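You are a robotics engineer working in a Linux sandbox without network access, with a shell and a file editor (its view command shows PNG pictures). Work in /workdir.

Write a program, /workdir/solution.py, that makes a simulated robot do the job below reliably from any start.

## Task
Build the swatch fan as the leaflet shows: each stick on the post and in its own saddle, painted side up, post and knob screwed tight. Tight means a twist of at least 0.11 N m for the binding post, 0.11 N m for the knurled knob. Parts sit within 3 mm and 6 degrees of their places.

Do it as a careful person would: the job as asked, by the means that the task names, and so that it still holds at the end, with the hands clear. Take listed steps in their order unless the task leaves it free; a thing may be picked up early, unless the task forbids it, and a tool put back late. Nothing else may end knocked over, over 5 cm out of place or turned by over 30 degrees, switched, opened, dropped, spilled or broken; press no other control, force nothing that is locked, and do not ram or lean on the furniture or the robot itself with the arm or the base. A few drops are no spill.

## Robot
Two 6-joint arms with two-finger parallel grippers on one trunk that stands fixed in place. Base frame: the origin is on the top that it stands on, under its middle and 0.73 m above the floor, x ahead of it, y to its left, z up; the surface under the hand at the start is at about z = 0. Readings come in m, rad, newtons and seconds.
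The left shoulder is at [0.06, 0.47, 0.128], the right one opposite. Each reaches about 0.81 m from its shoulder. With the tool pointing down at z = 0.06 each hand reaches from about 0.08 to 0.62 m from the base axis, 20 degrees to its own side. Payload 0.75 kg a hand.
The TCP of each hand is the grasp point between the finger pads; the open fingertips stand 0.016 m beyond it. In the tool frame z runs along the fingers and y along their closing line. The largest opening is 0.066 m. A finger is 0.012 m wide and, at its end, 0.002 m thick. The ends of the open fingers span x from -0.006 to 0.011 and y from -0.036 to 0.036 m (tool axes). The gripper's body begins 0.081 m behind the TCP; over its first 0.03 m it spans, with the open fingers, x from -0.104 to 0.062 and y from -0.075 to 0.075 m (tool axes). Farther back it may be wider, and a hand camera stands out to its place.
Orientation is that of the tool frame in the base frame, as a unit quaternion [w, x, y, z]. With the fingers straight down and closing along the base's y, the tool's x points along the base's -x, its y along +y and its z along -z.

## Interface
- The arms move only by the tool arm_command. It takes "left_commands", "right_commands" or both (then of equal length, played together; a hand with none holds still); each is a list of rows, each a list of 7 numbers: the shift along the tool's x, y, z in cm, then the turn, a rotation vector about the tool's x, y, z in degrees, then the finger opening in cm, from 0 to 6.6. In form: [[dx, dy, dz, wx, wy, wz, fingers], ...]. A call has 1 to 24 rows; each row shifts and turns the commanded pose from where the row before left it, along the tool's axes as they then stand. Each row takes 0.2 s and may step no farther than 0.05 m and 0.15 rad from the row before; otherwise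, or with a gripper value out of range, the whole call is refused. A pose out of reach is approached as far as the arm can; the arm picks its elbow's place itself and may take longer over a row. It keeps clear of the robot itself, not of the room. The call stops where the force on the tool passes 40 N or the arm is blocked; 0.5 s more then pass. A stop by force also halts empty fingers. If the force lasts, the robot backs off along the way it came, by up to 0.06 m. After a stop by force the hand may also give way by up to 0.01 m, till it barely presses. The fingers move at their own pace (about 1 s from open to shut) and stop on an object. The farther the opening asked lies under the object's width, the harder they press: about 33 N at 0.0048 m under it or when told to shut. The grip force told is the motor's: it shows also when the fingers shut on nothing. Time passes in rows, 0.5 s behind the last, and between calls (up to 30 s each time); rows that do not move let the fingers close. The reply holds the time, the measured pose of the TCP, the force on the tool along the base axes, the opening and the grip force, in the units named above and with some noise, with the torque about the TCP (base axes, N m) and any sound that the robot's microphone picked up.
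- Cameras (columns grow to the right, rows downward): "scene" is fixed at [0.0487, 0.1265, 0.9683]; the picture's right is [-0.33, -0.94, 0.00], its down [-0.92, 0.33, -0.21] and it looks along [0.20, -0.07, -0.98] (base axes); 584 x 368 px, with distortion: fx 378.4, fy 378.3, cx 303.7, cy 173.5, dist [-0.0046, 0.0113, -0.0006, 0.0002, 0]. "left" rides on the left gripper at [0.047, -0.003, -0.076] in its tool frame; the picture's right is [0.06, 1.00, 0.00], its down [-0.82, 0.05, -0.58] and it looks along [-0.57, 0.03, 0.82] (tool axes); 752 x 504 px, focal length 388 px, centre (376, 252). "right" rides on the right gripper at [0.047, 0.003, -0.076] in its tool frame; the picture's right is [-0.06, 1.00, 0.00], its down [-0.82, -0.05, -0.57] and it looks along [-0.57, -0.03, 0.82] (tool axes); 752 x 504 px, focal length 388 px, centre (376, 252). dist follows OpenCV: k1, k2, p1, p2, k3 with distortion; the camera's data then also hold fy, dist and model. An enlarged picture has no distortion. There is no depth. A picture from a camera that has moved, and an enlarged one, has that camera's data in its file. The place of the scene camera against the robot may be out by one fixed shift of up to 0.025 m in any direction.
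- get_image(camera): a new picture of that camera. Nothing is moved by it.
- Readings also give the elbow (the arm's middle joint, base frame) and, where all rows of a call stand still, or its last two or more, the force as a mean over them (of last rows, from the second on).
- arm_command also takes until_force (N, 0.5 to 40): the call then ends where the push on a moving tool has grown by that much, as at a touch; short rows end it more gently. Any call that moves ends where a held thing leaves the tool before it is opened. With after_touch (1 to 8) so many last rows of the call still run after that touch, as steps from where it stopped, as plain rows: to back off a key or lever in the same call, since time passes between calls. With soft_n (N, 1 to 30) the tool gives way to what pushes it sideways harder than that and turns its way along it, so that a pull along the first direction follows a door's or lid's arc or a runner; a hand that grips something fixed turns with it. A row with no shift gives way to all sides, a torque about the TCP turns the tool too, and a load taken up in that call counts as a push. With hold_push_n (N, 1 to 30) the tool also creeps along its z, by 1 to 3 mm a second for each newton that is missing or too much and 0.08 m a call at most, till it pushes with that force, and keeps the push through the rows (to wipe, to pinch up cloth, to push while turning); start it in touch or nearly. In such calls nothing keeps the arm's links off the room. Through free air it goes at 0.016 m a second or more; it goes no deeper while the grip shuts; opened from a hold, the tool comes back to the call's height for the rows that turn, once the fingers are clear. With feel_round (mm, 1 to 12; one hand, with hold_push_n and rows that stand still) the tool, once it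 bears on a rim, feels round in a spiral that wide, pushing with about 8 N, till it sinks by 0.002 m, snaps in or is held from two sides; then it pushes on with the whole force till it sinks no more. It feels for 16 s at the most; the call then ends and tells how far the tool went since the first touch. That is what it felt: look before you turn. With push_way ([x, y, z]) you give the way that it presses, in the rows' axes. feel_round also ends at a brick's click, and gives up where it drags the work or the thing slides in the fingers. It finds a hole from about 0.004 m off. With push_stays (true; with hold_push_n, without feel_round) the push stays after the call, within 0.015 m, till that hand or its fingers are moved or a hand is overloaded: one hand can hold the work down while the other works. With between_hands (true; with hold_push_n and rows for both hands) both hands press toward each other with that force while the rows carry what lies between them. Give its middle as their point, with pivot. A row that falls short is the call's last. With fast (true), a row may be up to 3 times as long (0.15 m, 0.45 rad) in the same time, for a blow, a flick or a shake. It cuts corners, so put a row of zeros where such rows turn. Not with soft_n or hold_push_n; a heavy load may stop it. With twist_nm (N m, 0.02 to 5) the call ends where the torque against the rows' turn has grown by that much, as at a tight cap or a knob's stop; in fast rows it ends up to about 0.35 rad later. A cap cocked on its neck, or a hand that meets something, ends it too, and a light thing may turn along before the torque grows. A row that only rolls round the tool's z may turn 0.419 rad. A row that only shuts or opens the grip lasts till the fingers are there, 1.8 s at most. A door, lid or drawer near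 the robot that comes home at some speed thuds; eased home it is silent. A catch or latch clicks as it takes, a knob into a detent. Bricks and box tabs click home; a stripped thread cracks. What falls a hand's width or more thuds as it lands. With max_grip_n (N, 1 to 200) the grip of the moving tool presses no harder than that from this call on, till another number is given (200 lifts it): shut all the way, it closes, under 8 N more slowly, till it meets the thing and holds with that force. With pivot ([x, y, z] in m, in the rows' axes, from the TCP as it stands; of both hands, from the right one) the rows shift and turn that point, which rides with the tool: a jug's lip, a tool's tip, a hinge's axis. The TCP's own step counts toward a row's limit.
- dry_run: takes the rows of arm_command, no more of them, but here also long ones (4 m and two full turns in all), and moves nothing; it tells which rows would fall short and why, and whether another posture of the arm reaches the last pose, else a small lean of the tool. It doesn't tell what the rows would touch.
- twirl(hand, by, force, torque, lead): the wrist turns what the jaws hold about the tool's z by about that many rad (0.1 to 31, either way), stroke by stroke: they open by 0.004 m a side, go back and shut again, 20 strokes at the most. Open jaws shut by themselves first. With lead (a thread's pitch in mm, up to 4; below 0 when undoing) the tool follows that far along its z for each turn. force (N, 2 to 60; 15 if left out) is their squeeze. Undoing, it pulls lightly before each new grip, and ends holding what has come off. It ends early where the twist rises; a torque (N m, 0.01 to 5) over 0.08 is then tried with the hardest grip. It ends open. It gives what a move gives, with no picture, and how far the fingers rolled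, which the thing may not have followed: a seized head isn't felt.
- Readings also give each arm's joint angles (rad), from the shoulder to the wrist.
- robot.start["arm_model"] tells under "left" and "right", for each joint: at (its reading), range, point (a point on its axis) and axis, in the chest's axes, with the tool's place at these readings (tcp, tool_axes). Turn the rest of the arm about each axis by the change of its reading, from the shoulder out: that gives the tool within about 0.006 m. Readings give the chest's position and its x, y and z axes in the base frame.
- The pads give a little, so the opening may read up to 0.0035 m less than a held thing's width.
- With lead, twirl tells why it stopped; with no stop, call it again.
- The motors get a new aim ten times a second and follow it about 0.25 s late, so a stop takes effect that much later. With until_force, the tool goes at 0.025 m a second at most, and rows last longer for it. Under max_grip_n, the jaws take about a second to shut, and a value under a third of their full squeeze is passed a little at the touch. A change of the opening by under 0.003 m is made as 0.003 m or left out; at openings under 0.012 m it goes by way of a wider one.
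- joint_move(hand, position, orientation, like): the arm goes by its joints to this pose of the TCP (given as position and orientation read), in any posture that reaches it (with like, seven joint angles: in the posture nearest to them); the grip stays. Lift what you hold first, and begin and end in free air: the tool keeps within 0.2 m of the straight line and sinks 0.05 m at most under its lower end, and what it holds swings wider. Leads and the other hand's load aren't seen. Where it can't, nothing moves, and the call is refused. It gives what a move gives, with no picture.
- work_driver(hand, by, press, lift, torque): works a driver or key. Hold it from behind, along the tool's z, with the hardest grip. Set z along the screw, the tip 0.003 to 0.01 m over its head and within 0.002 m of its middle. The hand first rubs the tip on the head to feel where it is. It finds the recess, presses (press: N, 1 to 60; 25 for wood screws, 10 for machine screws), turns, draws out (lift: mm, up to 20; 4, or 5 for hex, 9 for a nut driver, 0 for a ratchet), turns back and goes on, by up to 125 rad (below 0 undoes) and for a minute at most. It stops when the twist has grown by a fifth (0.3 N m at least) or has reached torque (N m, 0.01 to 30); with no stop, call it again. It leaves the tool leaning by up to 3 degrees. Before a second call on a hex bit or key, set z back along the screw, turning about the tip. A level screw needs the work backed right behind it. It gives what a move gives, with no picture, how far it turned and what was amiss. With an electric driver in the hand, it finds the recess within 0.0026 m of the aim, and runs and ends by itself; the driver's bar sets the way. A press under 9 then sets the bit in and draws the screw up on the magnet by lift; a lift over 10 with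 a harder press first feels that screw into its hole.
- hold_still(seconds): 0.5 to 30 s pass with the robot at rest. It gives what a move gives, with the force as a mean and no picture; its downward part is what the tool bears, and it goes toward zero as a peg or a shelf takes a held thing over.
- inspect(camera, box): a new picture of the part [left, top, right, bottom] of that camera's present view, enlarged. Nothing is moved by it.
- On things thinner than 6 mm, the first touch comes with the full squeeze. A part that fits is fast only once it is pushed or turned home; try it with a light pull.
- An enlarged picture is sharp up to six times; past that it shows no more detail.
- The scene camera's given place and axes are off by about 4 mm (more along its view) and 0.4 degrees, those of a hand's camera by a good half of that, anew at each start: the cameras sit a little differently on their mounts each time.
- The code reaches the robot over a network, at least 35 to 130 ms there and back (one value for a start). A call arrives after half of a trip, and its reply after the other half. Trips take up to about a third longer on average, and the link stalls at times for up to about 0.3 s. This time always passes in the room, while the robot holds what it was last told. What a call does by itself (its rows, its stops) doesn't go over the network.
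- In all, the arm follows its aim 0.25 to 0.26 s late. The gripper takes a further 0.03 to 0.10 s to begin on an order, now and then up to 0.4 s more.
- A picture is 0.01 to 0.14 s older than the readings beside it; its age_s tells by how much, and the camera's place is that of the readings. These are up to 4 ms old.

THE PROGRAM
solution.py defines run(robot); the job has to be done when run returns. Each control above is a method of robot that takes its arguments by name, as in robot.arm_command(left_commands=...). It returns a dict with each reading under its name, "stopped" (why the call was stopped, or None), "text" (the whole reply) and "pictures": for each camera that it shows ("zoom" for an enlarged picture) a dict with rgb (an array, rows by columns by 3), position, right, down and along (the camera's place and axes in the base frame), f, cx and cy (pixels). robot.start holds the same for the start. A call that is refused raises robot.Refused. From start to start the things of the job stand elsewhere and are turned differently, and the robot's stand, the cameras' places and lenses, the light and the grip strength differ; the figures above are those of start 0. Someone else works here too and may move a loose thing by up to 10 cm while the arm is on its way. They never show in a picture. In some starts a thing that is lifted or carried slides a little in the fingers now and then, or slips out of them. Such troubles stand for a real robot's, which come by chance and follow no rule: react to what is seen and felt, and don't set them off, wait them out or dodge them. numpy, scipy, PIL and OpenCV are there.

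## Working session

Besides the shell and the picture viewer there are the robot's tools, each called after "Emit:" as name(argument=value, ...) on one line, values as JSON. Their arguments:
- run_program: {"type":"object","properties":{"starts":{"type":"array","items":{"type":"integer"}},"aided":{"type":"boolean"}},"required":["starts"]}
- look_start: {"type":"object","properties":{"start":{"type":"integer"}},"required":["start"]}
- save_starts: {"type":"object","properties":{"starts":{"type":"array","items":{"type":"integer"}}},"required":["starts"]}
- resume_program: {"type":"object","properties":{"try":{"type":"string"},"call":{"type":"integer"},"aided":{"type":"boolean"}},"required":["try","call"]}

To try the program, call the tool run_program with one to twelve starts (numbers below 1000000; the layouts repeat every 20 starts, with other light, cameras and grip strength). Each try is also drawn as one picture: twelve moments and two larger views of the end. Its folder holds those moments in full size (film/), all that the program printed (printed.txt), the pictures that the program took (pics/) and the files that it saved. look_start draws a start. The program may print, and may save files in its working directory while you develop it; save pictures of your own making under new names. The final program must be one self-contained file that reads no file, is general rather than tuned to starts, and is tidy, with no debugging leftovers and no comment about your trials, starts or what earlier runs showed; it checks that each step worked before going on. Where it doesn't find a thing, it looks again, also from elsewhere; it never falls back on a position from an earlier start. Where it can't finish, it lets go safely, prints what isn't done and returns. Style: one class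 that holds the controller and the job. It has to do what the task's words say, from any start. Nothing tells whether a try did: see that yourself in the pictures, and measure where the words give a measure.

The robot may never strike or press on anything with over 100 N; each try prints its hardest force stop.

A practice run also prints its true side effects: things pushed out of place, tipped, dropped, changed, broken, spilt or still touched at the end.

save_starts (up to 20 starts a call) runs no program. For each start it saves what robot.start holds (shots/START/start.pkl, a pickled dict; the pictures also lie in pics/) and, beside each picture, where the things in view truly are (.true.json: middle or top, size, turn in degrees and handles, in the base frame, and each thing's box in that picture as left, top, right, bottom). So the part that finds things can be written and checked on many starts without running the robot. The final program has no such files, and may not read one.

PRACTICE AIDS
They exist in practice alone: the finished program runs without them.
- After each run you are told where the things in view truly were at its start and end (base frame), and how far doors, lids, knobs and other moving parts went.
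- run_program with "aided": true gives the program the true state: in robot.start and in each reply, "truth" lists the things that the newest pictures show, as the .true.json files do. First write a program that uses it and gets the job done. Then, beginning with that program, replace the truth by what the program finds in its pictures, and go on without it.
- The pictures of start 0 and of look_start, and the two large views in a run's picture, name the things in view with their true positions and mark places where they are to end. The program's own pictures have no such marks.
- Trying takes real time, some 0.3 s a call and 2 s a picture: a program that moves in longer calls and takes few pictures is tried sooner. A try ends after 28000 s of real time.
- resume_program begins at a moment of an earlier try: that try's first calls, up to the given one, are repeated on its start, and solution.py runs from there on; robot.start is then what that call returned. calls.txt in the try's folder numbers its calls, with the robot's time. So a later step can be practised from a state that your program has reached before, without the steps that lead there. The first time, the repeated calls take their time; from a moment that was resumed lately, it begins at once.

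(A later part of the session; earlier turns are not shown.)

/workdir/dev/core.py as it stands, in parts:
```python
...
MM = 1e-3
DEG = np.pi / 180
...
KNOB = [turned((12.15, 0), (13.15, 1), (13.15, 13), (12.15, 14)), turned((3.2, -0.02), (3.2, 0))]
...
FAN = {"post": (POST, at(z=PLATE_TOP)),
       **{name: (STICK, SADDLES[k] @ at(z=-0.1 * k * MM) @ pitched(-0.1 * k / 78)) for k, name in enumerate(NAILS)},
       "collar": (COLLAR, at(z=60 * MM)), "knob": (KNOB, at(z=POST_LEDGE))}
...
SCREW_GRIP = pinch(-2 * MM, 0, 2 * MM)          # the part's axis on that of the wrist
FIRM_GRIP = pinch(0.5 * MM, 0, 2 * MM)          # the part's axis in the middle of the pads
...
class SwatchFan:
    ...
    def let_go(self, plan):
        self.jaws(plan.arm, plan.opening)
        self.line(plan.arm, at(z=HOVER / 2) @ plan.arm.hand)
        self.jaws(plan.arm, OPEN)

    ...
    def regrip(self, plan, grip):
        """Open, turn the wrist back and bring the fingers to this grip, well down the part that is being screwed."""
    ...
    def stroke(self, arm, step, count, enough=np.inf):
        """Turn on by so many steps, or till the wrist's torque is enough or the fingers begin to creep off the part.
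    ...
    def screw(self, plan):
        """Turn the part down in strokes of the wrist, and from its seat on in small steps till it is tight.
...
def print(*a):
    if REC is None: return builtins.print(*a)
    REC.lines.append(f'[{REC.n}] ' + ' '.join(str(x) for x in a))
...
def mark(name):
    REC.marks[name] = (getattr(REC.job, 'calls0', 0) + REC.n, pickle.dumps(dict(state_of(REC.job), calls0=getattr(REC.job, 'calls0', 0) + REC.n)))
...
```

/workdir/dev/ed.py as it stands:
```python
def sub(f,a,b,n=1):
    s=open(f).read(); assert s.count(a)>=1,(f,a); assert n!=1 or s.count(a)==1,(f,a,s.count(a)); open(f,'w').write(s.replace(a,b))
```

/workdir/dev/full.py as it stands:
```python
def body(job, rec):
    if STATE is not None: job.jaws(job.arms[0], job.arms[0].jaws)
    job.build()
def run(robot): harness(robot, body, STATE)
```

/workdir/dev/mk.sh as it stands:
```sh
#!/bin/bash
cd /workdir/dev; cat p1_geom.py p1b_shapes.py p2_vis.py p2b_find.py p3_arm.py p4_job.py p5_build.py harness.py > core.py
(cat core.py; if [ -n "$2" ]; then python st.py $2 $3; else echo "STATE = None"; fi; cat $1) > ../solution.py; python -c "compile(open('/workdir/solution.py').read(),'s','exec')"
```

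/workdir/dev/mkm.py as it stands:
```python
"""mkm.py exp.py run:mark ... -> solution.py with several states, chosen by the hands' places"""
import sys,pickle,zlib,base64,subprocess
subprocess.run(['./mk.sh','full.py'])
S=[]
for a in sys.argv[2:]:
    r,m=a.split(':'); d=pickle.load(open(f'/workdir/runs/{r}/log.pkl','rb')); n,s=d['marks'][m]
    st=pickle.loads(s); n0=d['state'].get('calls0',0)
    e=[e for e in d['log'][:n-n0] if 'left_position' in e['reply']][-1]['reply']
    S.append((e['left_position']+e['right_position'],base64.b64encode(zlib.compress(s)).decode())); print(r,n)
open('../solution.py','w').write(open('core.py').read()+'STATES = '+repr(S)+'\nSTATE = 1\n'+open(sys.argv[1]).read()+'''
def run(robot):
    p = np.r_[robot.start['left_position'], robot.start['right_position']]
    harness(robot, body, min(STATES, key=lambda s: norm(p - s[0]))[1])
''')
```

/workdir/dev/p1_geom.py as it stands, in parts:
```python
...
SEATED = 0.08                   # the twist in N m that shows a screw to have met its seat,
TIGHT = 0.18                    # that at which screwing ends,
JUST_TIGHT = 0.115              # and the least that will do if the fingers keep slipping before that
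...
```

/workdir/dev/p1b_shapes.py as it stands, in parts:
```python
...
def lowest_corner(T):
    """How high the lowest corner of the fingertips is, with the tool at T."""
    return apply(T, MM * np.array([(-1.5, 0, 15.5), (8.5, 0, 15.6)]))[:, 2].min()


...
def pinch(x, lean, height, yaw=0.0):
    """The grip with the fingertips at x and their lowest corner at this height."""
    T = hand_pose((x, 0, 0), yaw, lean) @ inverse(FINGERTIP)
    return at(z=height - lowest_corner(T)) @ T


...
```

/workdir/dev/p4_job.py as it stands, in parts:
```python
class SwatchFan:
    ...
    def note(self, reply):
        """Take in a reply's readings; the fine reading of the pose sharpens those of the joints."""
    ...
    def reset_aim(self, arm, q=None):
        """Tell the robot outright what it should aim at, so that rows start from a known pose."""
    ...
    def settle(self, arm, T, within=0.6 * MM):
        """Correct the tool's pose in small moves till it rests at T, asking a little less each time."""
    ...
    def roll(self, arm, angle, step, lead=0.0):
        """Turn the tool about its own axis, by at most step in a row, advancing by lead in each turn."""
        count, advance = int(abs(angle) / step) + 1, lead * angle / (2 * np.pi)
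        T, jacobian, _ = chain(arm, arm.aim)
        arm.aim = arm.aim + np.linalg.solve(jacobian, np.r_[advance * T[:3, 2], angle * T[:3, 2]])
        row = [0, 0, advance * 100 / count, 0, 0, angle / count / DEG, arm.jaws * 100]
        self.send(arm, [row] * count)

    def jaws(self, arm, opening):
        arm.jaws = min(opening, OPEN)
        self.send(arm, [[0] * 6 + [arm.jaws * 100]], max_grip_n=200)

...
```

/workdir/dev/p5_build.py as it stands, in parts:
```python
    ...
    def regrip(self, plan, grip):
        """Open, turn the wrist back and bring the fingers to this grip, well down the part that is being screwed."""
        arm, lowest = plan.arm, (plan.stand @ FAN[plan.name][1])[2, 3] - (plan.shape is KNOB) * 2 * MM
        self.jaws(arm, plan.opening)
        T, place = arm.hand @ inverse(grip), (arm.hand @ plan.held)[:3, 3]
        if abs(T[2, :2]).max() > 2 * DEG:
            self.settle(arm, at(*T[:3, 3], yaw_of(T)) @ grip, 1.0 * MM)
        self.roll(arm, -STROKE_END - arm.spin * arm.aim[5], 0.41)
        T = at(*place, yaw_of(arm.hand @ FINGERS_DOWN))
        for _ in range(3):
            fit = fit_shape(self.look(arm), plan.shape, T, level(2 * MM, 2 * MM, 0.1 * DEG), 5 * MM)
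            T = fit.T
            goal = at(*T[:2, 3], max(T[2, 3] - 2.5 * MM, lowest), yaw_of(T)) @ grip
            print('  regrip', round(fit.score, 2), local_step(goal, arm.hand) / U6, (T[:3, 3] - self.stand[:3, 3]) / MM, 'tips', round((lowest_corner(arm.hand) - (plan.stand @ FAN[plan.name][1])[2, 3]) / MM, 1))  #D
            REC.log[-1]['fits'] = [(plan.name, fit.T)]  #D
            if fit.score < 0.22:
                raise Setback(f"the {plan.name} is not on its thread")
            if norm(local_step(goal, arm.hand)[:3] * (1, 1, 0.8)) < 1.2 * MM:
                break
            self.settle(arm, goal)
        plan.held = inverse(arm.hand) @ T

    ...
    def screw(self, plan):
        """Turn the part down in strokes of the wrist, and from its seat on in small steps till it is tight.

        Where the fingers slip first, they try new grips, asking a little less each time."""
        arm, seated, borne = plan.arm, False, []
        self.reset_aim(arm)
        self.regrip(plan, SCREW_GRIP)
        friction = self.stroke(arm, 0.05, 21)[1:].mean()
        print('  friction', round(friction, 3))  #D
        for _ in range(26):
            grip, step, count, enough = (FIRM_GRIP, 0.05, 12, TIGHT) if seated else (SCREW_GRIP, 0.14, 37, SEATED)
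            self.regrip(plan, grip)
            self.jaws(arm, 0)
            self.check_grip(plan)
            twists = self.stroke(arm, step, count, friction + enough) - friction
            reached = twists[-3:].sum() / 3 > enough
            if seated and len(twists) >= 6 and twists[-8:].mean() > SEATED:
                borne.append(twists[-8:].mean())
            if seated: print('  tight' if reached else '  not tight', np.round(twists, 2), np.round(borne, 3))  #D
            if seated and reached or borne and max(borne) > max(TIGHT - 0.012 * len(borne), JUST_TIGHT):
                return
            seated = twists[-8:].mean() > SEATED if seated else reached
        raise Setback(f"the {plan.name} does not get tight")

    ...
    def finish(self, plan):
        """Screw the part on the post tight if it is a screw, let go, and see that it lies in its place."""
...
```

```bash
cd /workdir/dev; cat > e19.py <<'E'
def rel(rec):
    t = {a['name']: a for a in rec.last.get('truth') or []}
    try: return (t['binding post']['yaw'] - t['fan stand']['yaw']) % 360, t['fan stand']['yaw']
    except KeyError: return None
def body(job, rec):
    plan = job.mounted; plan.arm = arm = [a for a in job.arms if a.name == plan.arm.name][0]
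    job.jaws(arm, arm.jaws)
    job.screw(plan); mark('tight')
    job.regrip(plan, SCREW_GRIP)
    fr = job.stroke(arm, 0.05, 41)[1:].mean(); print('RES friction', fr, rel(rec))
    def trial(label, grip, step, n, shift=None, row=0.15):
        job.regrip(plan, grip)
        if shift is not None: job.settle(arm, arm.hand @ shift)
        job.jaws(arm, 0); tw = []
        for _ in range(n):
            job.roll(arm, step, row); tw.append(arm.twist - fr)
            if arm.opening < 23.6 * MM and shift is None: break
        print('RES', label, round(np.mean(tw), 3), np.round(tw, 2), arm.opening, rel(rec))
    trial('base', FIRM_GRIP, 0.05, 12)
    trial('x5.5', pinch(3 * MM, 0, 2 * MM), 0.05, 12)
    trial('high', pinch(0.5 * MM, 0, 6 * MM), 0.05, 12)
    trial('low', pinch(0.5 * MM, 0, 0.7 * MM), 0.05, 12)
    trial('quick', FIRM_GRIP, 0.4, 1, row=0.41)
    trial('quick', FIRM_GRIP, 0.4, 1, row=0.41)
    trial('quick', FIRM_GRIP, 0.8, 1, row=0.41)
    trial('slow', FIRM_GRIP, 0.01, 20)
    for k in range(4):
        job.regrip(plan, FIRM_GRIP); job.jaws(arm, 28 * MM)
        arm.jaws = 0; job.roll(arm, 1.2, 0.31); print('RES hit', round(arm.twist - fr, 2), arm.opening, rel(rec))
    job.regrip(plan, SCREW_GRIP)
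    r = job.note(rec.twirl(hand=arm.name, by=1.0, force=60, torque=0.2, lead=1.1)); print('RES twirl', r['text'][:400], rel(rec))
E
python mkm.py e19.py 055_start1006:post_on
```

```text
055_start1006 155
```

Emit:
resume_program(try="055_start1006", call=155, aided=true)

```text
start 1006: the program ran to its end; ended at 756 s after 480 calls; force stops 0; side effects: none; picture: runs/065_start1006/film.png
truly, at the start (base frame, m): swatch stick middle [0.201, -0.225, 0.018], turned -80.0 degrees; swatch stick middle [0.211, 0.254, 0.018], turned 90.0 degrees; swatch stick middle [0.305, -0.207, 0.018], turned -80.0 degrees; swatch stick middle [0.106, 0.253, 0.018], turned 90.0 degrees; swatch stick middle [0.13, -0.237, 0.018], turned -82.0 degrees; swatch stick middle [0.245, 0.255, 0.018], turned 91.0 degrees; swatch stick middle [0.234, -0.219, 0.018], turned -82.0 degrees; swatch stick middle [0.14, 0.253, 0.018], turned 91.0 degrees; swatch stick middle [0.166, -0.231, 0.018], turned -81.0 degrees; swatch stick middle [0.279, 0.255, 0.018], turned 92.0 degrees; swatch stick middle [0.174, 0.254, 0.018], turned 92.0 degrees; swatch stick middle [0.269, -0.213, 0.018], turned -81.0 degrees; spacer collar middle [0.334, -0.004, 0.005], turned 18.0 degrees; binding post middle [0.354, 0.344, 0.009], turned -67.0 degrees; knurled knob middle [0.126, -0.11, 0.007], turned -10.0 degrees; leaflet middle [0.533, -0.076, 0.133], turned -85.0 degrees
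truly, at the end (base frame, m): swatch stick middle [0.201, -0.225, 0.018], turned -80.0 degrees; swatch stick middle [0.211, 0.254, 0.018], turned 90.0 degrees; swatch stick middle [0.305, -0.207, 0.018], turned -80.0 degrees; swatch stick middle [0.106, 0.253, 0.018], turned 90.0 degrees; swatch stick middle [0.13, -0.237, 0.018], turned -82.0 degrees; swatch stick middle [0.245, 0.255, 0.018], turned 91.0 degrees; swatch stick middle [0.234, -0.219, 0.018], turned -82.0 degrees; swatch stick middle [0.14, 0.253, 0.018], turned 91.0 degrees; swatch stick middle [0.166, -0.231, 0.018], turned -81.0 degrees; swatch stick middle [0.279, 0.255, 0.018], turned 92.0 degrees; swatch stick middle [0.174, 0.254, 0.018], turned 92.0 degrees; swatch stick middle [0.269, -0.213, 0.018], turned -81.0 degrees; spacer collar middle [0.334, -0.004, 0.005], turned 18.0 degrees; binding post middle [0.187, 0.03, 0.046], turned 49.0 degrees; knurled knob middle [0.126, -0.11, 0.007], turned -10.0 degrees; fan stand middle [0.216, 0.023, 0.032], turned -102.0 degrees
built 0 ['red', 'orange', 'yellow', 'green', 'teal', 'blue', 'purple', 'pink', 'brown', 'grey', 'white', 'black'] [] calls 480 cpu 4 MB 164
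```

```bash
cd /workdir/dev; grep -A8 -E "RES twirl|Traceback" ../runs/065_start1006/out.txt | cut -c1-300;  grep -E "RES|tight" ../runs/065_start1006/out.txt | cut -c1-220
```

```text
[480] RES twirl time: 756.2
left_position: [0.1899, 0.0249, 0.0255]
left_orientation: [0.034, 0.334, 0.942, 0.02]
left_ft_force: [1.0, -1.9, 0.4]
left_mean force: [0.52, -1.65, -0.18]
left_ft_torque: [0.0, 0.06, 0.0]
left_opening: 0.0657
left_finger_force: 0.0
left_joint angles: [1.319, 0.499, 0.0, 1.55, -0.087, 1.089, 0.677]
[215]   not tight [0.14 0.09 0.08 0.12 0.08 0.12 0.09 0.16 0.09 0.13 0.09 0.1 ] [0.11]
[234]   not tight [0.16 0.08 0.16 0.24 0.04 0.1  0.14 0.04 0.19 0.1  0.16 0.06] [0.11 0.11]
[253]   not tight [0.08 0.17 0.14 0.1  0.17 0.1  0.13 0.17 0.06 0.16 0.12 0.09] [0.11 0.11 0.13]
[269]   not tight [0.19 0.16 0.14 0.12 0.17 0.16 0.07 0.1  0.06 0.12 0.14 0.09] [0.11 0.11 0.13 0.12]
[278]   tight [0.19 0.12 0.18 0.22 0.19] [0.11 0.11 0.13 0.12]
[325] RES friction 0.12425 (156.0, -93.0)
[345] RES base 0.138 [0.11 0.05 0.22 0.12 0.13 0.05 0.13 0.18 0.17 0.16 0.19 0.2 ] 0.0242 (155.0, -93.0)
[363] RES x5.5 0.082 [0.09 0.08 0.07 0.12 0.07 0.09 0.05 0.08 0.07 0.12 0.14 0.06] 0.0242 (155.0, -95.0)
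[382] RES high 0.121 [0.11 0.06 0.13 0.1  0.14 0.08 0.13 0.12 0.15 0.17 0.17 0.14] 0.0242 (155.0, -95.0)
[400] RES low 0.159 [0.14 0.27 0.2  0.17 0.17 0.19 0.15 0.11 0.15 0.14 0.16 0.11] 0.0242 (153.0, -95.0)
[407] RES quick 0.076 [0.08] 0.0245 (153.0, -95.0)
[415] RES quick 0.046 [0.05] 0.0245 (153.0, -95.0)
[420] RES quick 0.156 [0.16] 0.0245 (153.0, -96.0)
[447] RES slow 0.109 [0.09 0.14 0.1  0.11 0.1  0.06 0.14 0.16 0.16 0.1  0.16 0.11 0.09 0.11 0.18 0.07 0.06 0.17 0.06 0.1 ] 0.0242 (152.0, -96.0)
[452] RES hit 0.1 0.0245 (153.0, -98.0)
[461] RES hit 0.11 0.0245 (152.0, -99.0)
[469] RES hit 0.12 0.0245 (152.0, -101.0)
[476] RES hit 0.12 0.0245 (152.0, -103.0)
[480] RES twirl time: 756.2
```

```bash
cd /workdir/dev; cat > e19.py <<'E'
def rel(rec, n):
    t = {a['name']: a for a in rec.last.get('truth') or []}
    try: return (t[n]['yaw'] - t['fan stand']['yaw']) % 360, t['fan stand']['yaw']
    except KeyError: return t.get(n, {}).get('yaw')
def body(job, rec):
    plan = job.mounted; plan.arm = arm = [a for a in job.arms if a.name == plan.arm.name][0]
    N = 'knurled knob' if plan.name == 'knob' else 'binding post'
    job.jaws(arm, arm.jaws)
    job.screw(plan); mark('tight')
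    job.regrip(plan, SCREW_GRIP)
    fr = job.stroke(arm, 0.05, 41)[1:].mean(); print('RES friction', fr, rel(rec, N))
    def trial(label, grip, step, n, row=0.15):
        job.regrip(plan, grip)
        job.jaws(arm, 0); tw = []; o = arm.opening; tips = (lowest_corner(arm.hand) - (plan.stand @ FAN[plan.name][1])[2, 3]) / MM
        for _ in range(n):
            job.roll(arm, step, row); tw.append(arm.twist - fr)
            if arm.opening < o - 0.7 * MM: break
        print('RES', label, 'tips', round(tips, 1), 'x', round(plan.held[0, 3] / MM, 1), round(np.mean(tw[2:]), 3), np.round(tw, 2), o, arm.opening, rel(rec, N))
    for z in (10, 7, 4, 2, 0, -2, -4, -6):
        for x in (-1.5, 1.5):
            trial(f'z{z} x{x}', pinch(x * MM, 0, z * MM), 0.025, 20)
E
python mkm.py e19.py 055_start1006:knob_on
```

```text
055_start1006 881
```

Emit:
resume_program(try="055_start1006", call=881, aided=true)

```text
start 1006: the program ran to its end; ended at 1978 s after 854 calls; force stops 0; side effects: fan knob is still touched; picture: runs/066_start1006/film.png
truly, at the start (base frame, m): swatch stick middle [0.201, -0.225, 0.018], turned -80.0 degrees; swatch stick middle [0.211, 0.254, 0.018], turned 90.0 degrees; swatch stick middle [0.305, -0.207, 0.018], turned -80.0 degrees; swatch stick middle [0.106, 0.253, 0.018], turned 90.0 degrees; swatch stick middle [0.13, -0.237, 0.018], turned -82.0 degrees; swatch stick middle [0.245, 0.255, 0.018], turned 91.0 degrees; swatch stick middle [0.234, -0.219, 0.018], turned -82.0 degrees; swatch stick middle [0.14, 0.253, 0.018], turned 91.0 degrees; swatch stick middle [0.166, -0.231, 0.018], turned -81.0 degrees; swatch stick middle [0.279, 0.255, 0.018], turned 92.0 degrees; swatch stick middle [0.174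, 0.254, 0.018], turned 92.0 degrees; swatch stick middle [0.269, -0.213, 0.018], turned -81.0 degrees; spacer collar middle [0.334, -0.004, 0.005], turned 18.0 degrees; binding post middle [0.354, 0.344, 0.009], turned -67.0 degrees; knurled knob middle [0.126, -0.11, 0.007], turned -10.0 degrees; leaflet middle [0.533, -0.076, 0.133], turned -85.0 degrees
truly, at the end (base frame, m): swatch stick middle [0.211, 0.072, 0.027], turned 75.0 degrees; swatch stick middle [0.226, 0.067, 0.03], turned 62.0 degrees; swatch stick middle [0.237, 0.059, 0.033], turned 48.0 degrees; swatch stick middle [0.247, 0.048, 0.036], turned 33.0 degrees; swatch stick middle [0.253, 0.035, 0.039], turned 19.0 degrees; swatch stick middle [0.257, 0.02, 0.042], turned 5.0 degrees; swatch stick middle [0.256, 0.006, 0.045], turned -9.0 degrees; swatch stick middle [0.252, -0.009, 0.048], turned -23.0 degrees; swatch stick middle [0.245, -0.021, 0.051], turned -37.0 degrees; swatch stick middle [0.234, -0.031, 0.055], turned -51.0 degrees; swatch stick middle [0.222, -0.039, 0.058], turned -65.0 degrees; swatch stick middle [0.208, -0.044, 0.061], turned -79.0 degrees; spacer collar middle [0.196, 0.015, 0.064], turned 27.0 degrees; binding post middle [0.197, 0.014, 0.046], turned 59.0 degrees; knurled knob middle [0.197, 0.014, 0.078], turned 0.0 degrees; fan stand middle [0.227, 0.014, 0.032], turned -92.0 degrees
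built 14 ['red', 'orange', 'yellow', 'green', 'teal', 'blue', 'purple', 'pink', 'brown', 'grey', 'white', 'black'] [] calls 854 cpu 7 MB 173
```

```bash
cd /workdir/dev; grep -A8 -E "Traceback" ../runs/066_start1006/out.txt | cut -c1-300;  grep -E "RES|tight|friction" ../runs/066_start1006/out.txt | cut -c1-220
```

```text
[28]   friction 0.111
[369]   tight [0.14 0.13 0.08 0.17 0.14 0.16 0.11 0.14 0.18 0.21 0.19] [0.16]
[416] RES friction 0.11425 (93.0, -91.0)
[445] RES z10 x-1.5 tips 7.7 x 1.4 0.129 [0.13 0.1  0.14 0.11 0.16 0.11 0.17 0.12 0.1  0.15 0.1  0.17 0.13 0.11 0.15 0.14 0.11 0.16 0.12 0.15] 0.0254 0.0254 (93.0, -91.0)
[473] RES z10 x1.5 tips 8.2 x 4.9 0.125 [0.09 0.08 0.08 0.11 0.13 0.18 0.13 0.12 0.1  0.16 0.11 0.12 0.11 0.13 0.14 0.11 0.16 0.15 0.11 0.17] 0.0254 0.0254 (93.0, -91.0)
[502] RES z7 x-1.5 tips 5.2 x 1.3 0.142 [0.13 0.14 0.09 0.12 0.14 0.14 0.18 0.12 0.14 0.15 0.14 0.14 0.15 0.16 0.16 0.13 0.14 0.19 0.21 0.14] 0.0254 0.0251 (92.0, -91.0)
[529] RES z7 x1.5 tips 6.3 x 4.1 0.141 [0.06 0.11 0.13 0.14 0.12 0.17 0.17 0.16 0.16 0.15 0.07 0.17 0.1  0.16 0.16 0.16 0.14 0.17 0.17 0.11] 0.0254 0.0254 (92.0, -91.0)
[555] RES z4 x-1.5 tips 1.7 x 1.4 0.133 [0.1  0.11 0.14 0.09 0.08 0.14 0.12 0.12 0.14 0.16 0.12 0.19 0.15 0.16 0.15 0.16 0.07 0.17 0.13 0.18] 0.0251 0.0251 (92.0, -91.0)
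[582] RES z4 x1.5 tips 1.9 x 4.5 0.172 [0.16 0.16 0.15 0.14 0.12 0.16 0.15 0.12 0.16 0.18 0.21 0.22 0.19 0.22 0.24 0.21 0.15 0.15 0.18 0.23] 0.0251 0.0251 (92.0, -92.0)
[609] RES z2 x-1.5 tips -0.2 x 1.2 0.147 [0.15 0.11 0.13 0.15 0.16 0.18 0.16 0.13 0.1  0.19 0.13 0.18 0.18 0.16 0.16 0.11 0.14 0.13 0.17 0.16] 0.0251 0.0251 (92.0, -92.0)
[635] RES z2 x1.5 tips -0.2 x 4.1 0.137 [0.15 0.11 0.12 0.15 0.13 0.15 0.12 0.12 0.1  0.1  0.17 0.16 0.12 0.15 0.2  0.17 0.13 0.18 0.14 0.14] 0.0251 0.0251 (92.0, -92.0)
[665] RES z0 x-1.5 tips -2.2 x 1.9 0.143 [0.19 0.15 0.15 0.13 0.16 0.14 0.13 0.15 0.11 0.1  0.16 0.18 0.18 0.19 0.18 0.16 0.17 0.1  0.12 0.14] 0.0251 0.0251 (92.0, -92.0)
[691] RES z0 x1.5 tips -1.9 x 3.9 0.133 [0.14 0.15 0.14 0.14 0.12 0.15 0.2  0.14 0.08 0.11 0.14 0.07 0.13 0.13 0.17 0.14 0.13 0.16 0.18 0.14] 0.0251 0.0251 (92.0, -92.0)
[718] RES z-2 x-1.5 tips -3.5 x 1.1 0.133 [0.1  0.14 0.19 0.14 0.12 0.15 0.1  0.15 0.07 0.09 0.16 0.15 0.17 0.12 0.19 0.14 0.11 0.15 0.14 0.13] 0.0251 0.0251 (92.0, -92.0)
[744] RES z-2 x1.5 tips -4.4 x 4.4 0.143 [0.11 0.11 0.15 0.11 0.11 0.14 0.16 0.1  0.15 0.14 0.15 0.17 0.15 0.17 0.16 0.23 0.13 0.14 0.16 0.13] 0.0251 0.0251 (92.0, -92.0)
[773] RES z-4 x-1.5 tips -5.6 x 1.2 0.131 [0.18 0.12 0.11 0.13 0.12 0.14 0.11 0.18 0.12 0.06 0.16 0.14 0.13 0.15 0.18 0.19 0.15 0.08 0.12 0.17] 0.0251 0.0251 (92.0, -92.0)
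[798] RES z-4 x1.5 tips -8.0 x 4.2 0.131 [0.11 0.12 0.17 0.11 0.11 0.11 0.11 0.16 0.13 0.13 0.12 0.16 0.13 0.17 0.18 0.18 0.06] 0.0251 0.0236 (92.0, -92.0)
[826] RES z-6 x-1.5 tips -8.1 x 0.9 0.128 [0.16 0.11 0.1  0.14 0.13 0.14 0.14 0.08 0.12 0.14 0.1  0.14 0.14 0.13 0.15 0.13 0.15 0.13 0.19 0.13] 0.0251 0.0251 (92.0, -92.0)
[854] RES z-6 x1.5 tips -7.6 x 4.2 0.134 [0.14 0.1  0.15 0.13 0.13 0.12 0.18 0.09 0.1  0.16 0.18 0.1  0.14 0.17 0.2  0.07 0.16 0.12 0.13 0.15] 0.0251 0.0251 (92.0, -92.0)
```

```bash
cd /workdir/dev; cat > e20.py <<'E'
def rel(rec, n):
    t = {a['name']: a for a in rec.last.get('truth') or []}
    try: return (t[n]['yaw'] - t['fan stand']['yaw']) % 360, t['fan stand']['yaw']
    except KeyError: return t.get(n, {}).get('yaw')
def body(job, rec):
    plan = job.mounted; plan.arm = arm = [a for a in job.arms if a.name == plan.arm.name][0]
    N = 'knurled knob' if plan.name == 'knob' else 'binding post'
    job.jaws(arm, arm.jaws); job.reset_aim(arm)
    job.regrip(plan, SCREW_GRIP)
    fr = job.stroke(arm, 0.05, 31)[1:].mean(); print('RES friction', fr, rel(rec, N))
    for _ in range(12):
        job.regrip(plan, SCREW_GRIP); job.jaws(arm, 0)
        tw = job.stroke(arm, 0.14, 37, fr + 0.06) - fr
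        print('RES down', len(tw), np.round(tw[-8:], 2), rel(rec, N))
        if tw[-3:].sum() / 3 > 0.06:
            if len(tw) > 3 and tw[-1] > 0.07 and (job.stroke(arm, 0.01, 5) - fr).mean() > 0.05: break
    for k in range(3):
        job.regrip(plan, FIRM_GRIP); job.jaws(arm, 0)
        for j in range(6):
            tw = job.stroke(arm, 0.02, 6) - fr
            print('RES', k, round(tw.mean(), 3), rel(rec, N), arm.opening, round(arm.q[5] / DEG))
            if arm.opening < 23.6 * MM: break
    job.let_go(plan)
E
python mkm.py e20.py 055_start1007:post_on 055_start1003:post_on 055_start1010:post_on 055_start1002:post_on
```

```text
055_start1007 190
055_start1003 155
055_start1010 187
055_start1002 190
```

Emit:
resume_program(try="055_start1007", call=190, aided=true)

```text
start 1007: the program ran to its end; ended at 623 s after 357 calls; force stops 0; side effects: none; picture: runs/067_start1007/film.png
truly, at the start (base frame, m): swatch stick middle [0.235, -0.215, 0.018], turned -78.0 degrees; swatch stick middle [0.232, 0.273, 0.018], turned 89.0 degrees; swatch stick middle [0.338, -0.195, 0.018], turned -78.0 degrees; swatch stick middle [0.127, 0.274, 0.018], turned 89.0 degrees; swatch stick middle [0.164, -0.228, 0.018], turned -80.0 degrees; swatch stick middle [0.266, 0.273, 0.018], turned 90.0 degrees; swatch stick middle [0.267, -0.208, 0.018], turned -80.0 degrees; swatch stick middle [0.161, 0.274, 0.018], turned 90.0 degrees; swatch stick middle [0.199, -0.221, 0.018], turned -79.0 degrees; swatch stick middle [0.3, 0.273, 0.018], turned 91.0 degrees; swatch stick middle [0.195, 0.273, 0.018], turned 91.0 degrees; swatch stick middle [0.302, -0.202, 0.018], turned -79.0 degrees; spacer collar middle [0.333, 0.045, 0.005],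 turned 167.0 degrees; binding post middle [0.087, 0.053, 0.009], turned 165.0 degrees; knurled knob middle [0.247, -0.107, 0.007], turned -5.0 degrees; leaflet middle [0.486, 0.075, 0.133], turned -92.0 degrees
truly, at the end (base frame, m): swatch stick middle [0.235, -0.215, 0.018], turned -78.0 degrees; swatch stick middle [0.232, 0.273, 0.018], turned 89.0 degrees; swatch stick middle [0.338, -0.195, 0.018], turned -78.0 degrees; swatch stick middle [0.127, 0.274, 0.018], turned 89.0 degrees; swatch stick middle [0.164, -0.228, 0.018], turned -80.0 degrees; swatch stick middle [0.266, 0.273, 0.018], turned 90.0 degrees; swatch stick middle [0.267, -0.208, 0.018], turned -80.0 degrees; swatch stick middle [0.161, 0.274, 0.018], turned 90.0 degrees; swatch stick middle [0.199, -0.221, 0.018], turned -79.0 degrees; swatch stick middle [0.3, 0.273, 0.018], turned 91.0 degrees; swatch stick middle [0.195, 0.273, 0.018], turned 91.0 degrees; swatch stick middle [0.302, -0.202, 0.018], turned -79.0 degrees; spacer collar middle [0.333, 0.045, 0.005], turned 167.0 degrees; binding post middle [0.195, 0.015, 0.046], turned 88.0 degrees; knurled knob middle [0.247, -0.107, 0.007], turned -5.0 degrees; fan stand middle [0.225, 0.015, 0.032], turned -90.0 degrees
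built 0 ['red', 'orange', 'yellow', 'green', 'teal', 'blue', 'purple', 'pink', 'brown', 'grey', 'white', 'black'] [] calls 357 cpu 2 MB 171
```

Emit:
resume_program(try="055_start1003", call=155, aided=true)

```text
start 1003: the program ran to its end; ended at 493 s after 299 calls; force stops 0; side effects: none; picture: runs/068_start1003/film.png
truly, at the start (base frame, m): swatch stick middle [0.229, -0.113, 0.018], turned -93.0 degrees; swatch stick middle [0.269, 0.333, 0.018], turned 86.0 degrees; swatch stick middle [0.334, -0.12, 0.018], turned -93.0 degrees; swatch stick middle [0.164, 0.339, 0.018], turned 86.0 degrees; swatch stick middle [0.157, -0.109, 0.018], turned -95.0 degrees; swatch stick middle [0.303, 0.332, 0.018], turned 87.0 degrees; swatch stick middle [0.262, -0.116, 0.018], turned -95.0 degrees; swatch stick middle [0.198, 0.337, 0.018], turned 87.0 degrees; swatch stick middle [0.193, -0.111, 0.018], turned -94.0 degrees; swatch stick middle [0.336, 0.33, 0.018], turned 88.0 degrees; swatch stick middle [0.232, 0.335, 0.018], turned 88.0 degrees; swatch stick middle [0.298, -0.118, 0.018], turned -94.0 degrees; spacer collar middle [0.379, 0.101, 0.005], turned 142.0 degrees; binding post middle [0.507, 0.369, 0.008], turned 72.0 degrees; knurled knob middle [0.112, 0.196, 0.007], turned -7.0 degrees; stick rest middle [0.246, -0.113, 0.008], turned -94.0 degrees
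truly, at the end (base frame, m): swatch stick middle [0.229, -0.113, 0.018], turned -93.0 degrees; swatch stick middle [0.269, 0.333, 0.018], turned 86.0 degrees; swatch stick middle [0.334, -0.12, 0.018], turned -93.0 degrees; swatch stick middle [0.164, 0.339, 0.018], turned 86.0 degrees; swatch stick middle [0.157, -0.109, 0.018], turned -95.0 degrees; swatch stick middle [0.303, 0.332, 0.018], turned 87.0 degrees; swatch stick middle [0.262, -0.116, 0.018], turned -95.0 degrees; swatch stick middle [0.198, 0.337, 0.018], turned 87.0 degrees; swatch stick middle [0.193, -0.111, 0.018], turned -94.0 degrees; swatch stick middle [0.336, 0.33, 0.018], turned 88.0 degrees; swatch stick middle [0.232, 0.335, 0.018], turned 88.0 degrees; swatch stick middle [0.298, -0.118, 0.018], turned -94.0 degrees; spacer collar middle [0.379, 0.101, 0.005], turned 142.0 degrees; binding post middle [0.247, 0.118, 0.046], turned 117.0 degrees; knurled knob middle [0.112, 0.196, 0.007], turned -7.0 degrees; fan stand middle [0.276, 0.115, 0.032], turned -96.0 degrees
built 0 ['red', 'orange', 'yellow', 'green', 'teal', 'blue', 'purple', 'pink', 'brown', 'grey', 'white', 'black'] [] calls 299 cpu 1 MB 170
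```

```bash
cd /workdir/dev; for r in ../runs/067_* ../runs/068_*; do echo $r; grep -A8 -E "Traceback" $r/out.txt | cut -c1-300;  grep -E "RES" $r/out.txt | cut -c1-220; done
```

```text
../runs/067_start1007
[41] RES friction 0.10466666666666666 (166.0, -90.0)
[88] RES down 37 [ 0.04  0.02  0.01 -0.    0.01 -0.01  0.01 -0.  ] (229.0, -89.0)
[135] RES down 37 [ 0.06  0.05  0.07  0.06  0.02 -0.01  0.04 -0.  ] (293.0, -89.0)
[179] RES down 33 [0.03 0.02 0.07 0.04 0.04 0.1  0.04 0.07] (29.0, -89.0)
[193] RES down 10 [ 0.01 -0.03  0.06  0.01 -0.02  0.06  0.07  0.1 ] (310.0, -89.0)
[217] RES down 15 [-0.    0.04 -0.02  0.04  0.02 -0.06  0.12  0.17] (189.0, -90.0)
[240] RES 0 0.185 (181.0, -90.0) 0.0241 142
[246] RES 0 0.232 (178.0, -90.0) 0.0241 135
[252] RES 0 0.229 (178.0, -90.0) 0.0241 128
[258] RES 0 0.224 (178.0, -90.0) 0.0241 121
[264] RES 0 0.24 (178.0, -90.0) 0.0241 114
[270] RES 0 0.179 (178.0, -90.0) 0.0241 107
[284] RES 1 0.219 (178.0, -90.0) 0.0241 142
[290] RES 1 0.264 (178.0, -90.0) 0.0241 135
[296] RES 1 0.259 (178.0, -90.0) 0.0241 129
[302] RES 1 0.28 (178.0, -90.0) 0.0241 121
[308] RES 1 0.275 (178.0, -90.0) 0.0241 114
[314] RES 1 0.222 (178.0, -90.0) 0.0241 108
[324] RES 2 0.227 (178.0, -90.0) 0.0241 143
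[330] RES 2 0.245 (178.0, -90.0) 0.0241 135
[336] RES 2 0.272 (178.0, -90.0) 0.0241 129
[342] RES 2 0.259 (178.0, -90.0) 0.0241 122
[348] RES 2 0.287 (177.0, -90.0) 0.0241 115
[354] RES 2 0.225 (177.0, -90.0) 0.0241 108
../runs/068_start1003
[38] RES friction 0.14166666666666666 (81.0, -90.0)
[82] RES down 37 [-0.07  0.01 -0.   -0.02  0.01  0.03 -0.   -0.  ] (145.0, -90.0)
[123] RES down 37 [-0.    0.01  0.02 -0.01  0.03  0.02 -0.01  0.06] (209.0, -90.0)
[157] RES down 30 [ 0.02  0.03  0.02 -0.01 -0.    0.08  0.1   0.28] (332.0, -92.0)
[178] RES 0 0.008 (326.0, -93.0) 0.024 142
[184] RES 0 0.02 (319.0, -93.0) 0.024 136
[190] RES 0 0.03 (312.0, -93.0) 0.024 128
[196] RES 0 0.018 (306.0, -93.0) 0.024 121
[202] RES 0 -0.018 (298.0, -93.0) 0.024 114
[208] RES 0 -0.012 (291.0, -93.0) 0.024 107
[221] RES 1 -0.042 (285.0, -93.0) 0.024 142
[227] RES 1 -0.028 (278.0, -93.0) 0.024 134
[233] RES 1 -0.027 (272.0, -94.0) 0.024 127
[239] RES 1 -0.03 (265.0, -94.0) 0.024 120
[245] RES 1 -0.038 (259.0, -94.0) 0.024 114
[251] RES 1 -0.045 (252.0, -95.0) 0.024 107
[266] RES 2 0.0 (246.0, -95.0) 0.024 142
[272] RES 2 0.012 (239.0, -95.0) 0.024 134
[278] RES 2 -0.008 (232.0, -95.0) 0.024 127
[284] RES 2 -0.033 (225.0, -95.0) 0.024 120
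[290] RES 2 -0.043 (218.0, -95.0) 0.024 114
[296] RES 2 -0.002 (213.0, -96.0) 0.024 107
```

```bash
cd /workdir/dev; python - <<'E'
from ed import sub
f='p5_build.py'
sub(f,'''        """Open, turn the wrist back and bring the fingers to this grip, well down the part that is being screwed."""
        arm, lowest = plan.arm, (plan.stand @ FAN[plan.name][1])[2, 3] - (plan.shape is KNOB) * 2 * MM
''','''        """Open, turn the wrist back and bring the fingers to this grip on the screw, well clear of its seat."""
        arm, lowest = plan.arm, (plan.stand @ FAN[plan.name][1])[2, 3] + 2.5 * MM
''')
sub(f,'max(T[2, 3] - 2.5 * MM, lowest)','max(T[2, 3] - 1 * MM, lowest)')
sub(f,'TIGHT - 0.012 * len(borne)','TIGHT - 0.022 * len(borne)')
sub('p1_geom.py','TIGHT = 0.18  ','TIGHT = 0.22  ')
E
cat > one2.py <<'E'
def rel(rec, n):
    t = {a['name']: a for a in rec.last.get('truth') or []}
    try: return (t[n]['yaw'] - t['fan stand']['yaw']) % 360, t['fan stand']['yaw']
    except KeyError: return t.get(n, {}).get('yaw')
def body(job, rec):
    plan = job.mounted; plan.arm = arm = [a for a in job.arms if a.name == plan.arm.name][0]
    N = 'knurled knob' if plan.name == 'knob' else 'binding post'
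    job.jaws(arm, arm.jaws); old = job.stroke
    def stroke(*a):
        r = old(*a); print('  TRUE', rel(rec, N)); return r
    job.stroke = stroke
    job.finish(plan); del job.stroke
E
python mkm.py one2.py 055_start1006:post_on 055_start1004:post_on 055_start1003:post_on 055_start1000:post_on 055_start1009:post_on 055_start1008:post_on 055_start1005:knob_on
```

```text
055_start1006 155
055_start1004 163
055_start1003 155
055_start1000 158
055_start1009 185
055_start1008 160
055_start1005 788
```

Emit:
resume_program(try="055_start1003", call=155, aided=true)

```text
start 1003: the program ran to its end; ended at 430 s after 214 calls; force stops 0; side effects: none; picture: runs/069_start1003/film.png
truly, at the start (base frame, m): swatch stick middle [0.229, -0.113, 0.018], turned -93.0 degrees; swatch stick middle [0.269, 0.333, 0.018], turned 86.0 degrees; swatch stick middle [0.334, -0.12, 0.018], turned -93.0 degrees; swatch stick middle [0.164, 0.339, 0.018], turned 86.0 degrees; swatch stick middle [0.157, -0.109, 0.018], turned -95.0 degrees; swatch stick middle [0.303, 0.332, 0.018], turned 87.0 degrees; swatch stick middle [0.262, -0.116, 0.018], turned -95.0 degrees; swatch stick middle [0.198, 0.337, 0.018], turned 87.0 degrees; swatch stick middle [0.193, -0.111, 0.018], turned -94.0 degrees; swatch stick middle [0.336, 0.33, 0.018], turned 88.0 degrees; swatch stick middle [0.232, 0.335, 0.018], turned 88.0 degrees; swatch stick middle [0.298, -0.118, 0.018], turned -94.0 degrees; spacer collar middle [0.379, 0.101, 0.005], turned 142.0 degrees; binding post middle [0.507, 0.369, 0.008], turned 72.0 degrees; knurled knob middle [0.112, 0.196, 0.007], turned -7.0 degrees; stick rest middle [0.246, -0.113, 0.008], turned -94.0 degrees
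truly, at the end (base frame, m): swatch stick middle [0.229, -0.113, 0.018], turned -93.0 degrees; swatch stick middle [0.269, 0.333, 0.018], turned 86.0 degrees; swatch stick middle [0.334, -0.12, 0.018], turned -93.0 degrees; swatch stick middle [0.164, 0.339, 0.018], turned 86.0 degrees; swatch stick middle [0.157, -0.109, 0.018], turned -95.0 degrees; swatch stick middle [0.303, 0.332, 0.018], turned 87.0 degrees; swatch stick middle [0.262, -0.116, 0.018], turned -95.0 degrees; swatch stick middle [0.193, -0.111, 0.018], turned -94.0 degrees; swatch stick middle [0.336, 0.33, 0.018], turned 88.0 degrees; swatch stick middle [0.232, 0.335, 0.018], turned 88.0 degrees; swatch stick middle [0.298, -0.118, 0.018], turned -94.0 degrees; spacer collar middle [0.379, 0.101, 0.005], turned 142.0 degrees; binding post middle [0.245, 0.116, 0.046], turned -4.0 degrees; knurled knob middle [0.112, 0.196, 0.007], turned -7.0 degrees; fan stand middle [0.275, 0.115, 0.032], turned -91.0 degrees; stick rest middle [0.25, 0.332, 0.008], turned -93.0 degrees
built 0 ['red', 'orange', 'yellow', 'green', 'teal', 'blue', 'purple', 'pink', 'brown', 'grey', 'white', 'black'] [] calls 214 cpu 2 MB 208
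```

Emit:
resume_program(try="055_start1006", call=155, aided=true)

```text
start 1006: the program ran to its end; ended at 512 s after 269 calls; force stops 0; side effects: none; picture: runs/070_start1006/film.png
truly, at the start (base frame, m): swatch stick middle [0.201, -0.225, 0.018], turned -80.0 degrees; swatch stick middle [0.211, 0.254, 0.018], turned 90.0 degrees; swatch stick middle [0.305, -0.207, 0.018], turned -80.0 degrees; swatch stick middle [0.106, 0.253, 0.018], turned 90.0 degrees; swatch stick middle [0.13, -0.237, 0.018], turned -82.0 degrees; swatch stick middle [0.245, 0.255, 0.018], turned 91.0 degrees; swatch stick middle [0.234, -0.219, 0.018], turned -82.0 degrees; swatch stick middle [0.14, 0.253, 0.018], turned 91.0 degrees; swatch stick middle [0.166, -0.231, 0.018], turned -81.0 degrees; swatch stick middle [0.279, 0.255, 0.018], turned 92.0 degrees; swatch stick middle [0.174, 0.254, 0.018], turned 92.0 degrees; swatch stick middle [0.269, -0.213, 0.018], turned -81.0 degrees; spacer collar middle [0.334, -0.004, 0.005], turned 18.0 degrees; binding post middle [0.354, 0.344, 0.009], turned -67.0 degrees; knurled knob middle [0.126, -0.11, 0.007], turned -10.0 degrees; leaflet middle [0.533, -0.076, 0.133], turned -85.0 degrees
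truly, at the end (base frame, m): swatch stick middle [0.201, -0.225, 0.018], turned -80.0 degrees; swatch stick middle [0.305, -0.207, 0.018], turned -80.0 degrees; swatch stick middle [0.106, 0.253, 0.018], turned 90.0 degrees; swatch stick middle [0.13, -0.237, 0.018], turned -82.0 degrees; swatch stick middle [0.245, 0.255, 0.018], turned 91.0 degrees; swatch stick middle [0.234, -0.219, 0.018], turned -82.0 degrees; swatch stick middle [0.14, 0.253, 0.018], turned 91.0 degrees; swatch stick middle [0.166, -0.231, 0.018], turned -81.0 degrees; swatch stick middle [0.279, 0.255, 0.018], turned 92.0 degrees; swatch stick middle [0.174, 0.254, 0.018], turned 92.0 degrees; swatch stick middle [0.269, -0.213, 0.018], turned -81.0 degrees; spacer collar middle [0.334, -0.004, 0.005], turned 18.0 degrees; binding post middle [0.194, 0.023, 0.046], turned 60.0 degrees; knurled knob middle [0.126, -0.11, 0.007], turned -10.0 degrees; fan stand middle [0.224, 0.02, 0.032], turned -96.0 degrees; stick rest middle [0.193, 0.252, 0.008], turned -89.0 degrees
built 0 ['red', 'orange', 'yellow', 'green', 'teal', 'blue', 'purple', 'pink', 'brown', 'grey', 'white', 'black'] [] calls 269 cpu 2 MB 208
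```

Emit:
resume_program(try="055_start1008", call=160, aided=true)

```text
start 1008: the program ran to its end; ended at 481 s after 240 calls; force stops 0; side effects: none; picture: runs/071_start1008/film.png
truly, at the start (base frame, m): swatch stick middle [0.192, -0.183, 0.018], turned -97.0 degrees; swatch stick middle [0.329, 0.203, 0.018], turned 84.0 degrees; swatch stick middle [0.296, -0.197, 0.018], turned -97.0 degrees; swatch stick middle [0.224, 0.212, 0.018], turned 84.0 degrees; swatch stick middle [0.121, -0.174, 0.018], turned -99.0 degrees; swatch stick middle [0.363, 0.201, 0.018], turned 85.0 degrees; swatch stick middle [0.225, -0.187, 0.018], turned -99.0 degrees; swatch stick middle [0.258, 0.209, 0.018], turned 85.0 degrees; swatch stick middle [0.156, -0.178, 0.018], turned -98.0 degrees; swatch stick middle [0.397, 0.198, 0.018], turned 86.0 degrees; swatch stick middle [0.292, 0.206, 0.018], turned 86.0 degrees; swatch stick middle [0.261, -0.192, 0.018], turned -98.0 degrees; spacer collar middle [0.468, 0.313, 0.005], turned -65.0 degrees; binding post middle [0.139, -0.023, 0.009], turned -134.0 degrees; knurled knob middle [0.356, -0.153, 0.007], turned -65.0 degrees; fan stand middle [0.275, 0.015, 0.032], turned -90.0 degrees
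truly, at the end (base frame, m): swatch stick middle [0.192, -0.183, 0.018], turned -97.0 degrees; swatch stick middle [0.329, 0.203, 0.018], turned 84.0 degrees; swatch stick middle [0.296, -0.197, 0.018], turned -97.0 degrees; swatch stick middle [0.224, 0.212, 0.018], turned 84.0 degrees; swatch stick middle [0.121, -0.174, 0.018], turned -99.0 degrees; swatch stick middle [0.363, 0.201, 0.018], turned 85.0 degrees; swatch stick middle [0.225, -0.187, 0.018], turned -99.0 degrees; swatch stick middle [0.258, 0.209, 0.018], turned 85.0 degrees; swatch stick middle [0.156, -0.178, 0.018], turned -98.0 degrees; swatch stick middle [0.397, 0.198, 0.018], turned 86.0 degrees; swatch stick middle [0.292, 0.206, 0.018], turned 86.0 degrees; swatch stick middle [0.261, -0.192, 0.018], turned -98.0 degrees; spacer collar middle [0.468, 0.313, 0.005], turned -65.0 degrees; binding post middle [0.243, 0.021, 0.046], turned -1.0 degrees; knurled knob middle [0.356, -0.153, 0.007], turned -65.0 degrees; fan stand middle [0.273, 0.018, 0.032], turned -95.0 degrees
built 0 ['red', 'orange', 'yellow', 'green', 'teal', 'blue', 'purple', 'pink', 'brown', 'grey', 'white', 'black'] [] calls 240 cpu 2 MB 208
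```

```bash
cd /workdir/dev; for r in ../runs/069_* ../runs/070_* ../runs/071_*; do echo $r; grep -A8 -E "Traceback" $r/out.txt | cut -c1-300;  grep -E "stroke|tight|TRUE|friction|place" $r/out.txt | cut -c1-170; grep -o "tips.*" $r/out.txt | cut -c6- | tr '\n' ' '; done
```

```text
../runs/069_start1003
[30]   stroke 0.05 21 [0.12 0.17 0.06 0.15 0.12 0.08 0.14 0.18 0.11 0.07 0.16 0.02 0.17 0.07] [39. 39. 39. 39.]
[30]   TRUE (81.0, -90.0)
[30]   friction 0.114
[75]   stroke 0.14 37 [0.14 0.16 0.19 0.13 0.17 0.18 0.13 0.06 0.1  0.14 0.14 0.11 0.14 0.11] [24.3 24.3 24.3 24.3]
[75]   TRUE (147.0, -91.0)
[121]   stroke 0.14 37 [0.14 0.11 0.15 0.11 0.13 0.11 0.13 0.1  0.15 0.19 0.16 0.18 0.12 0.2 ] [24. 24. 24. 24.]
[121]   TRUE (211.0, -91.0)
[162]   stroke 0.14 37 [0.18 0.14 0.16 0.15 0.11 0.11 0.1  0.14 0.12 0.11 0.1  0.12 0.12 0.13] [24.3 24.3 24.3 24.3]
[162]   TRUE (275.0, -91.0)
[195]   stroke 0.14 22 [0.14 0.08 0.1  0.11 0.13 0.1  0.08 0.1  0.09 0.17 0.13 0.16 0.23 0.2 ] [24. 24. 24. 24.]
[195]   TRUE (99.0, -91.0)
[210]   stroke 0.05 8 [0.32 0.32 0.28 0.29 0.31 0.33 0.36 0.36] [24. 24. 24. 24.]
[210]   TRUE (87.0, -91.0)
[210]   tight [0.21 0.21 0.17 0.18 0.2  0.22 0.25 0.25] [0.21]
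[214]  place post 0.66 [-0.4  -0.13  0.64 -0.15 -0.3  -0.01]
6.3 4.8 5.3 5.3 4.9 5.3 4.7 4.0 5.1 4.1 5.1 ../runs/070_start1006
[29]   stroke 0.05 21 [0.16 0.11 0.13 0.11 0.11 0.15 0.1  0.12 0.16 0.14 0.09 0.14 0.11 0.16] [39.4 39.4 39.4 39.4]
[29]   TRUE (133.0, -90.0)
[29]   friction 0.128
[72]   stroke 0.14 37 [0.12 0.14 0.08 0.11 0.08 0.12 0.1  0.08 0.13 0.08 0.12 0.09 0.15 0.12] [24.2 24.2 24.2 24.2]
[72]   TRUE (200.0, -93.0)
[116]   stroke 0.14 37 [0.16 0.14 0.14 0.15 0.16 0.13 0.14 0.15 0.1  0.09 0.09 0.12 0.12 0.1 ] [24.2 24.2 24.2 24.2]
[116]   TRUE (265.0, -93.0)
[157]   stroke 0.14 37 [0.11 0.12 0.13 0.17 0.16 0.09 0.09 0.1  0.12 0.14 0.12 0.1  0.14 0.14] [24.5 24.5 24.5 24.5]
[157]   TRUE (330.0, -93.0)
[189]   stroke 0.14 22 [0.09 0.1  0.09 0.11 0.12 0.12 0.09 0.12 0.13 0.09 0.07 0.22 0.16 0.25] [24.2 24.2 24.2 24.2]
[189]   TRUE (159.0, -96.0)
[208]   stroke 0.05 12 [0.28 0.29 0.3  0.33 0.32 0.26 0.26 0.26 0.27 0.31 0.16 0.27] [24.5 24.2 24.2 24.2]
[208]   TRUE (156.0, -96.0)
[208]   not tight [0.15 0.16 0.17 0.2  0.19 0.13 0.13 0.13 0.14 0.18 0.03 0.14] [0.14]
[228]   stroke 0.05 12 [0.28 0.27 0.27 0.29 0.25 0.29 0.28 0.3  0.27 0.3  0.26 0.3 ] [24.5 24.2 24.2 24.2]
[228]   TRUE (156.0, -96.0)
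[228]   not tight [0.15 0.14 0.14 0.16 0.12 0.16 0.15 0.17 0.14 0.17 0.13 0.17] [0.14 0.15]
[249]   stroke 0.05 12 [0.2  0.2  0.25 0.27 0.28 0.22 0.2  0.23 0.24 0.24 0.2  0.26] [24.5 24.2 24.2 24.2]
[249]   TRUE (156.0, -96.0)
[249]   not tight [0.07 0.07 0.12 0.14 0.15 0.09 0.07 0.1  0.11 0.11 0.07 0.13] [0.14 0.15 0.1 ]
[265]   stroke 0.05 12 [0.28 0.3  0.2  0.28 0.23 0.25 0.17 0.21 0.25 0.21 0.27 0.25] [24.5 24.2 24.2 24.2]
[265]   TRUE (156.0, -96.0)
[265]   not tight [0.15 0.17 0.07 0.15 0.1  0.12 0.04 0.08 0.12 0.08 0.14 0.12] [0.14 0.15 0.1  0.1 ]
[269]  place post 0.55 [-0.45  0.2   0.6  -0.33  0.28  0.06]
6.3 4.6 3.1 3.9 6.2 5.7 3.8 1.8 3.8 4.3 4.7 4.9 5.4 4.5 4.9 4.8 ../runs/071_start1008
[29]   stroke 0.05 21 [0.11 0.1  0.13 0.11 0.15 0.11 0.14 0.13 0.11 0.15 0.14 0.1  0.1  0.12] [39.1 39.1 39.1 39.1]
[29]   TRUE (79.0, -90.0)
[29]   friction 0.114
[74]   stroke 0.14 37 [0.1  0.14 0.13 0.16 0.14 0.08 0.14 0.1  0.12 0.07 0.09 0.1  0.1  0.13] [23.9 23.9 23.9 23.9]
[74]   TRUE (143.0, -90.0)
[118]   stroke 0.14 37 [0.18 0.09 0.16 0.15 0.09 0.14 0.15 0.15 0.14 0.15 0.13 0.13 0.16 0.14] [23.9 23.9 23.9 23.9]
[118]   TRUE (209.0, -92.0)
[165]   stroke 0.14 37 [0.11 0.11 0.14 0.12 0.12 0.16 0.09 0.13 0.08 0.12 0.13 0.12 0.13 0.07] [24.3 24.3 24.3 24.3]
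[165]   TRUE (272.0, -92.0)
[197]   stroke 0.14 22 [0.05 0.06 0.08 0.09 0.09 0.06 0.12 0.08 0.06 0.06 0.16 0.17 0.22 0.31] [23.9 23.9 23.9 23.9]
[197]   TRUE (98.0, -93.0)
[217]   stroke 0.05 12 [0.32 0.31 0.34 0.3  0.3  0.28 0.33 0.29 0.28 0.28 0.3  0.22] [24.3 24.3 24.3 24.3]
[217]   TRUE (94.0, -93.0)
[217]   not tight [0.21 0.2  0.23 0.19 0.19 0.17 0.22 0.18 0.17 0.17 0.19 0.11] [0.17]
[236]   stroke 0.05 12 [0.31 0.26 0.33 0.27 0.25 0.29 0.26 0.33 0.31 0.31 0.31 0.26] [24.3 24.3 24.3 24.3]
[236]   TRUE (94.0, -95.0)
[236]   not tight [0.2  0.15 0.22 0.16 0.14 0.18 0.15 0.22 0.2  0.2  0.2  0.15] [0.17 0.18]
[240]  place post 0.67 [-0.4   0.12  1.02 -0.07 -0.23  0.28]
4.8 4.1 6.3 7.0 7.0 6.2 6.2 4.9 4.3 4.3 4.1 5.0 4.8 4.3 
```

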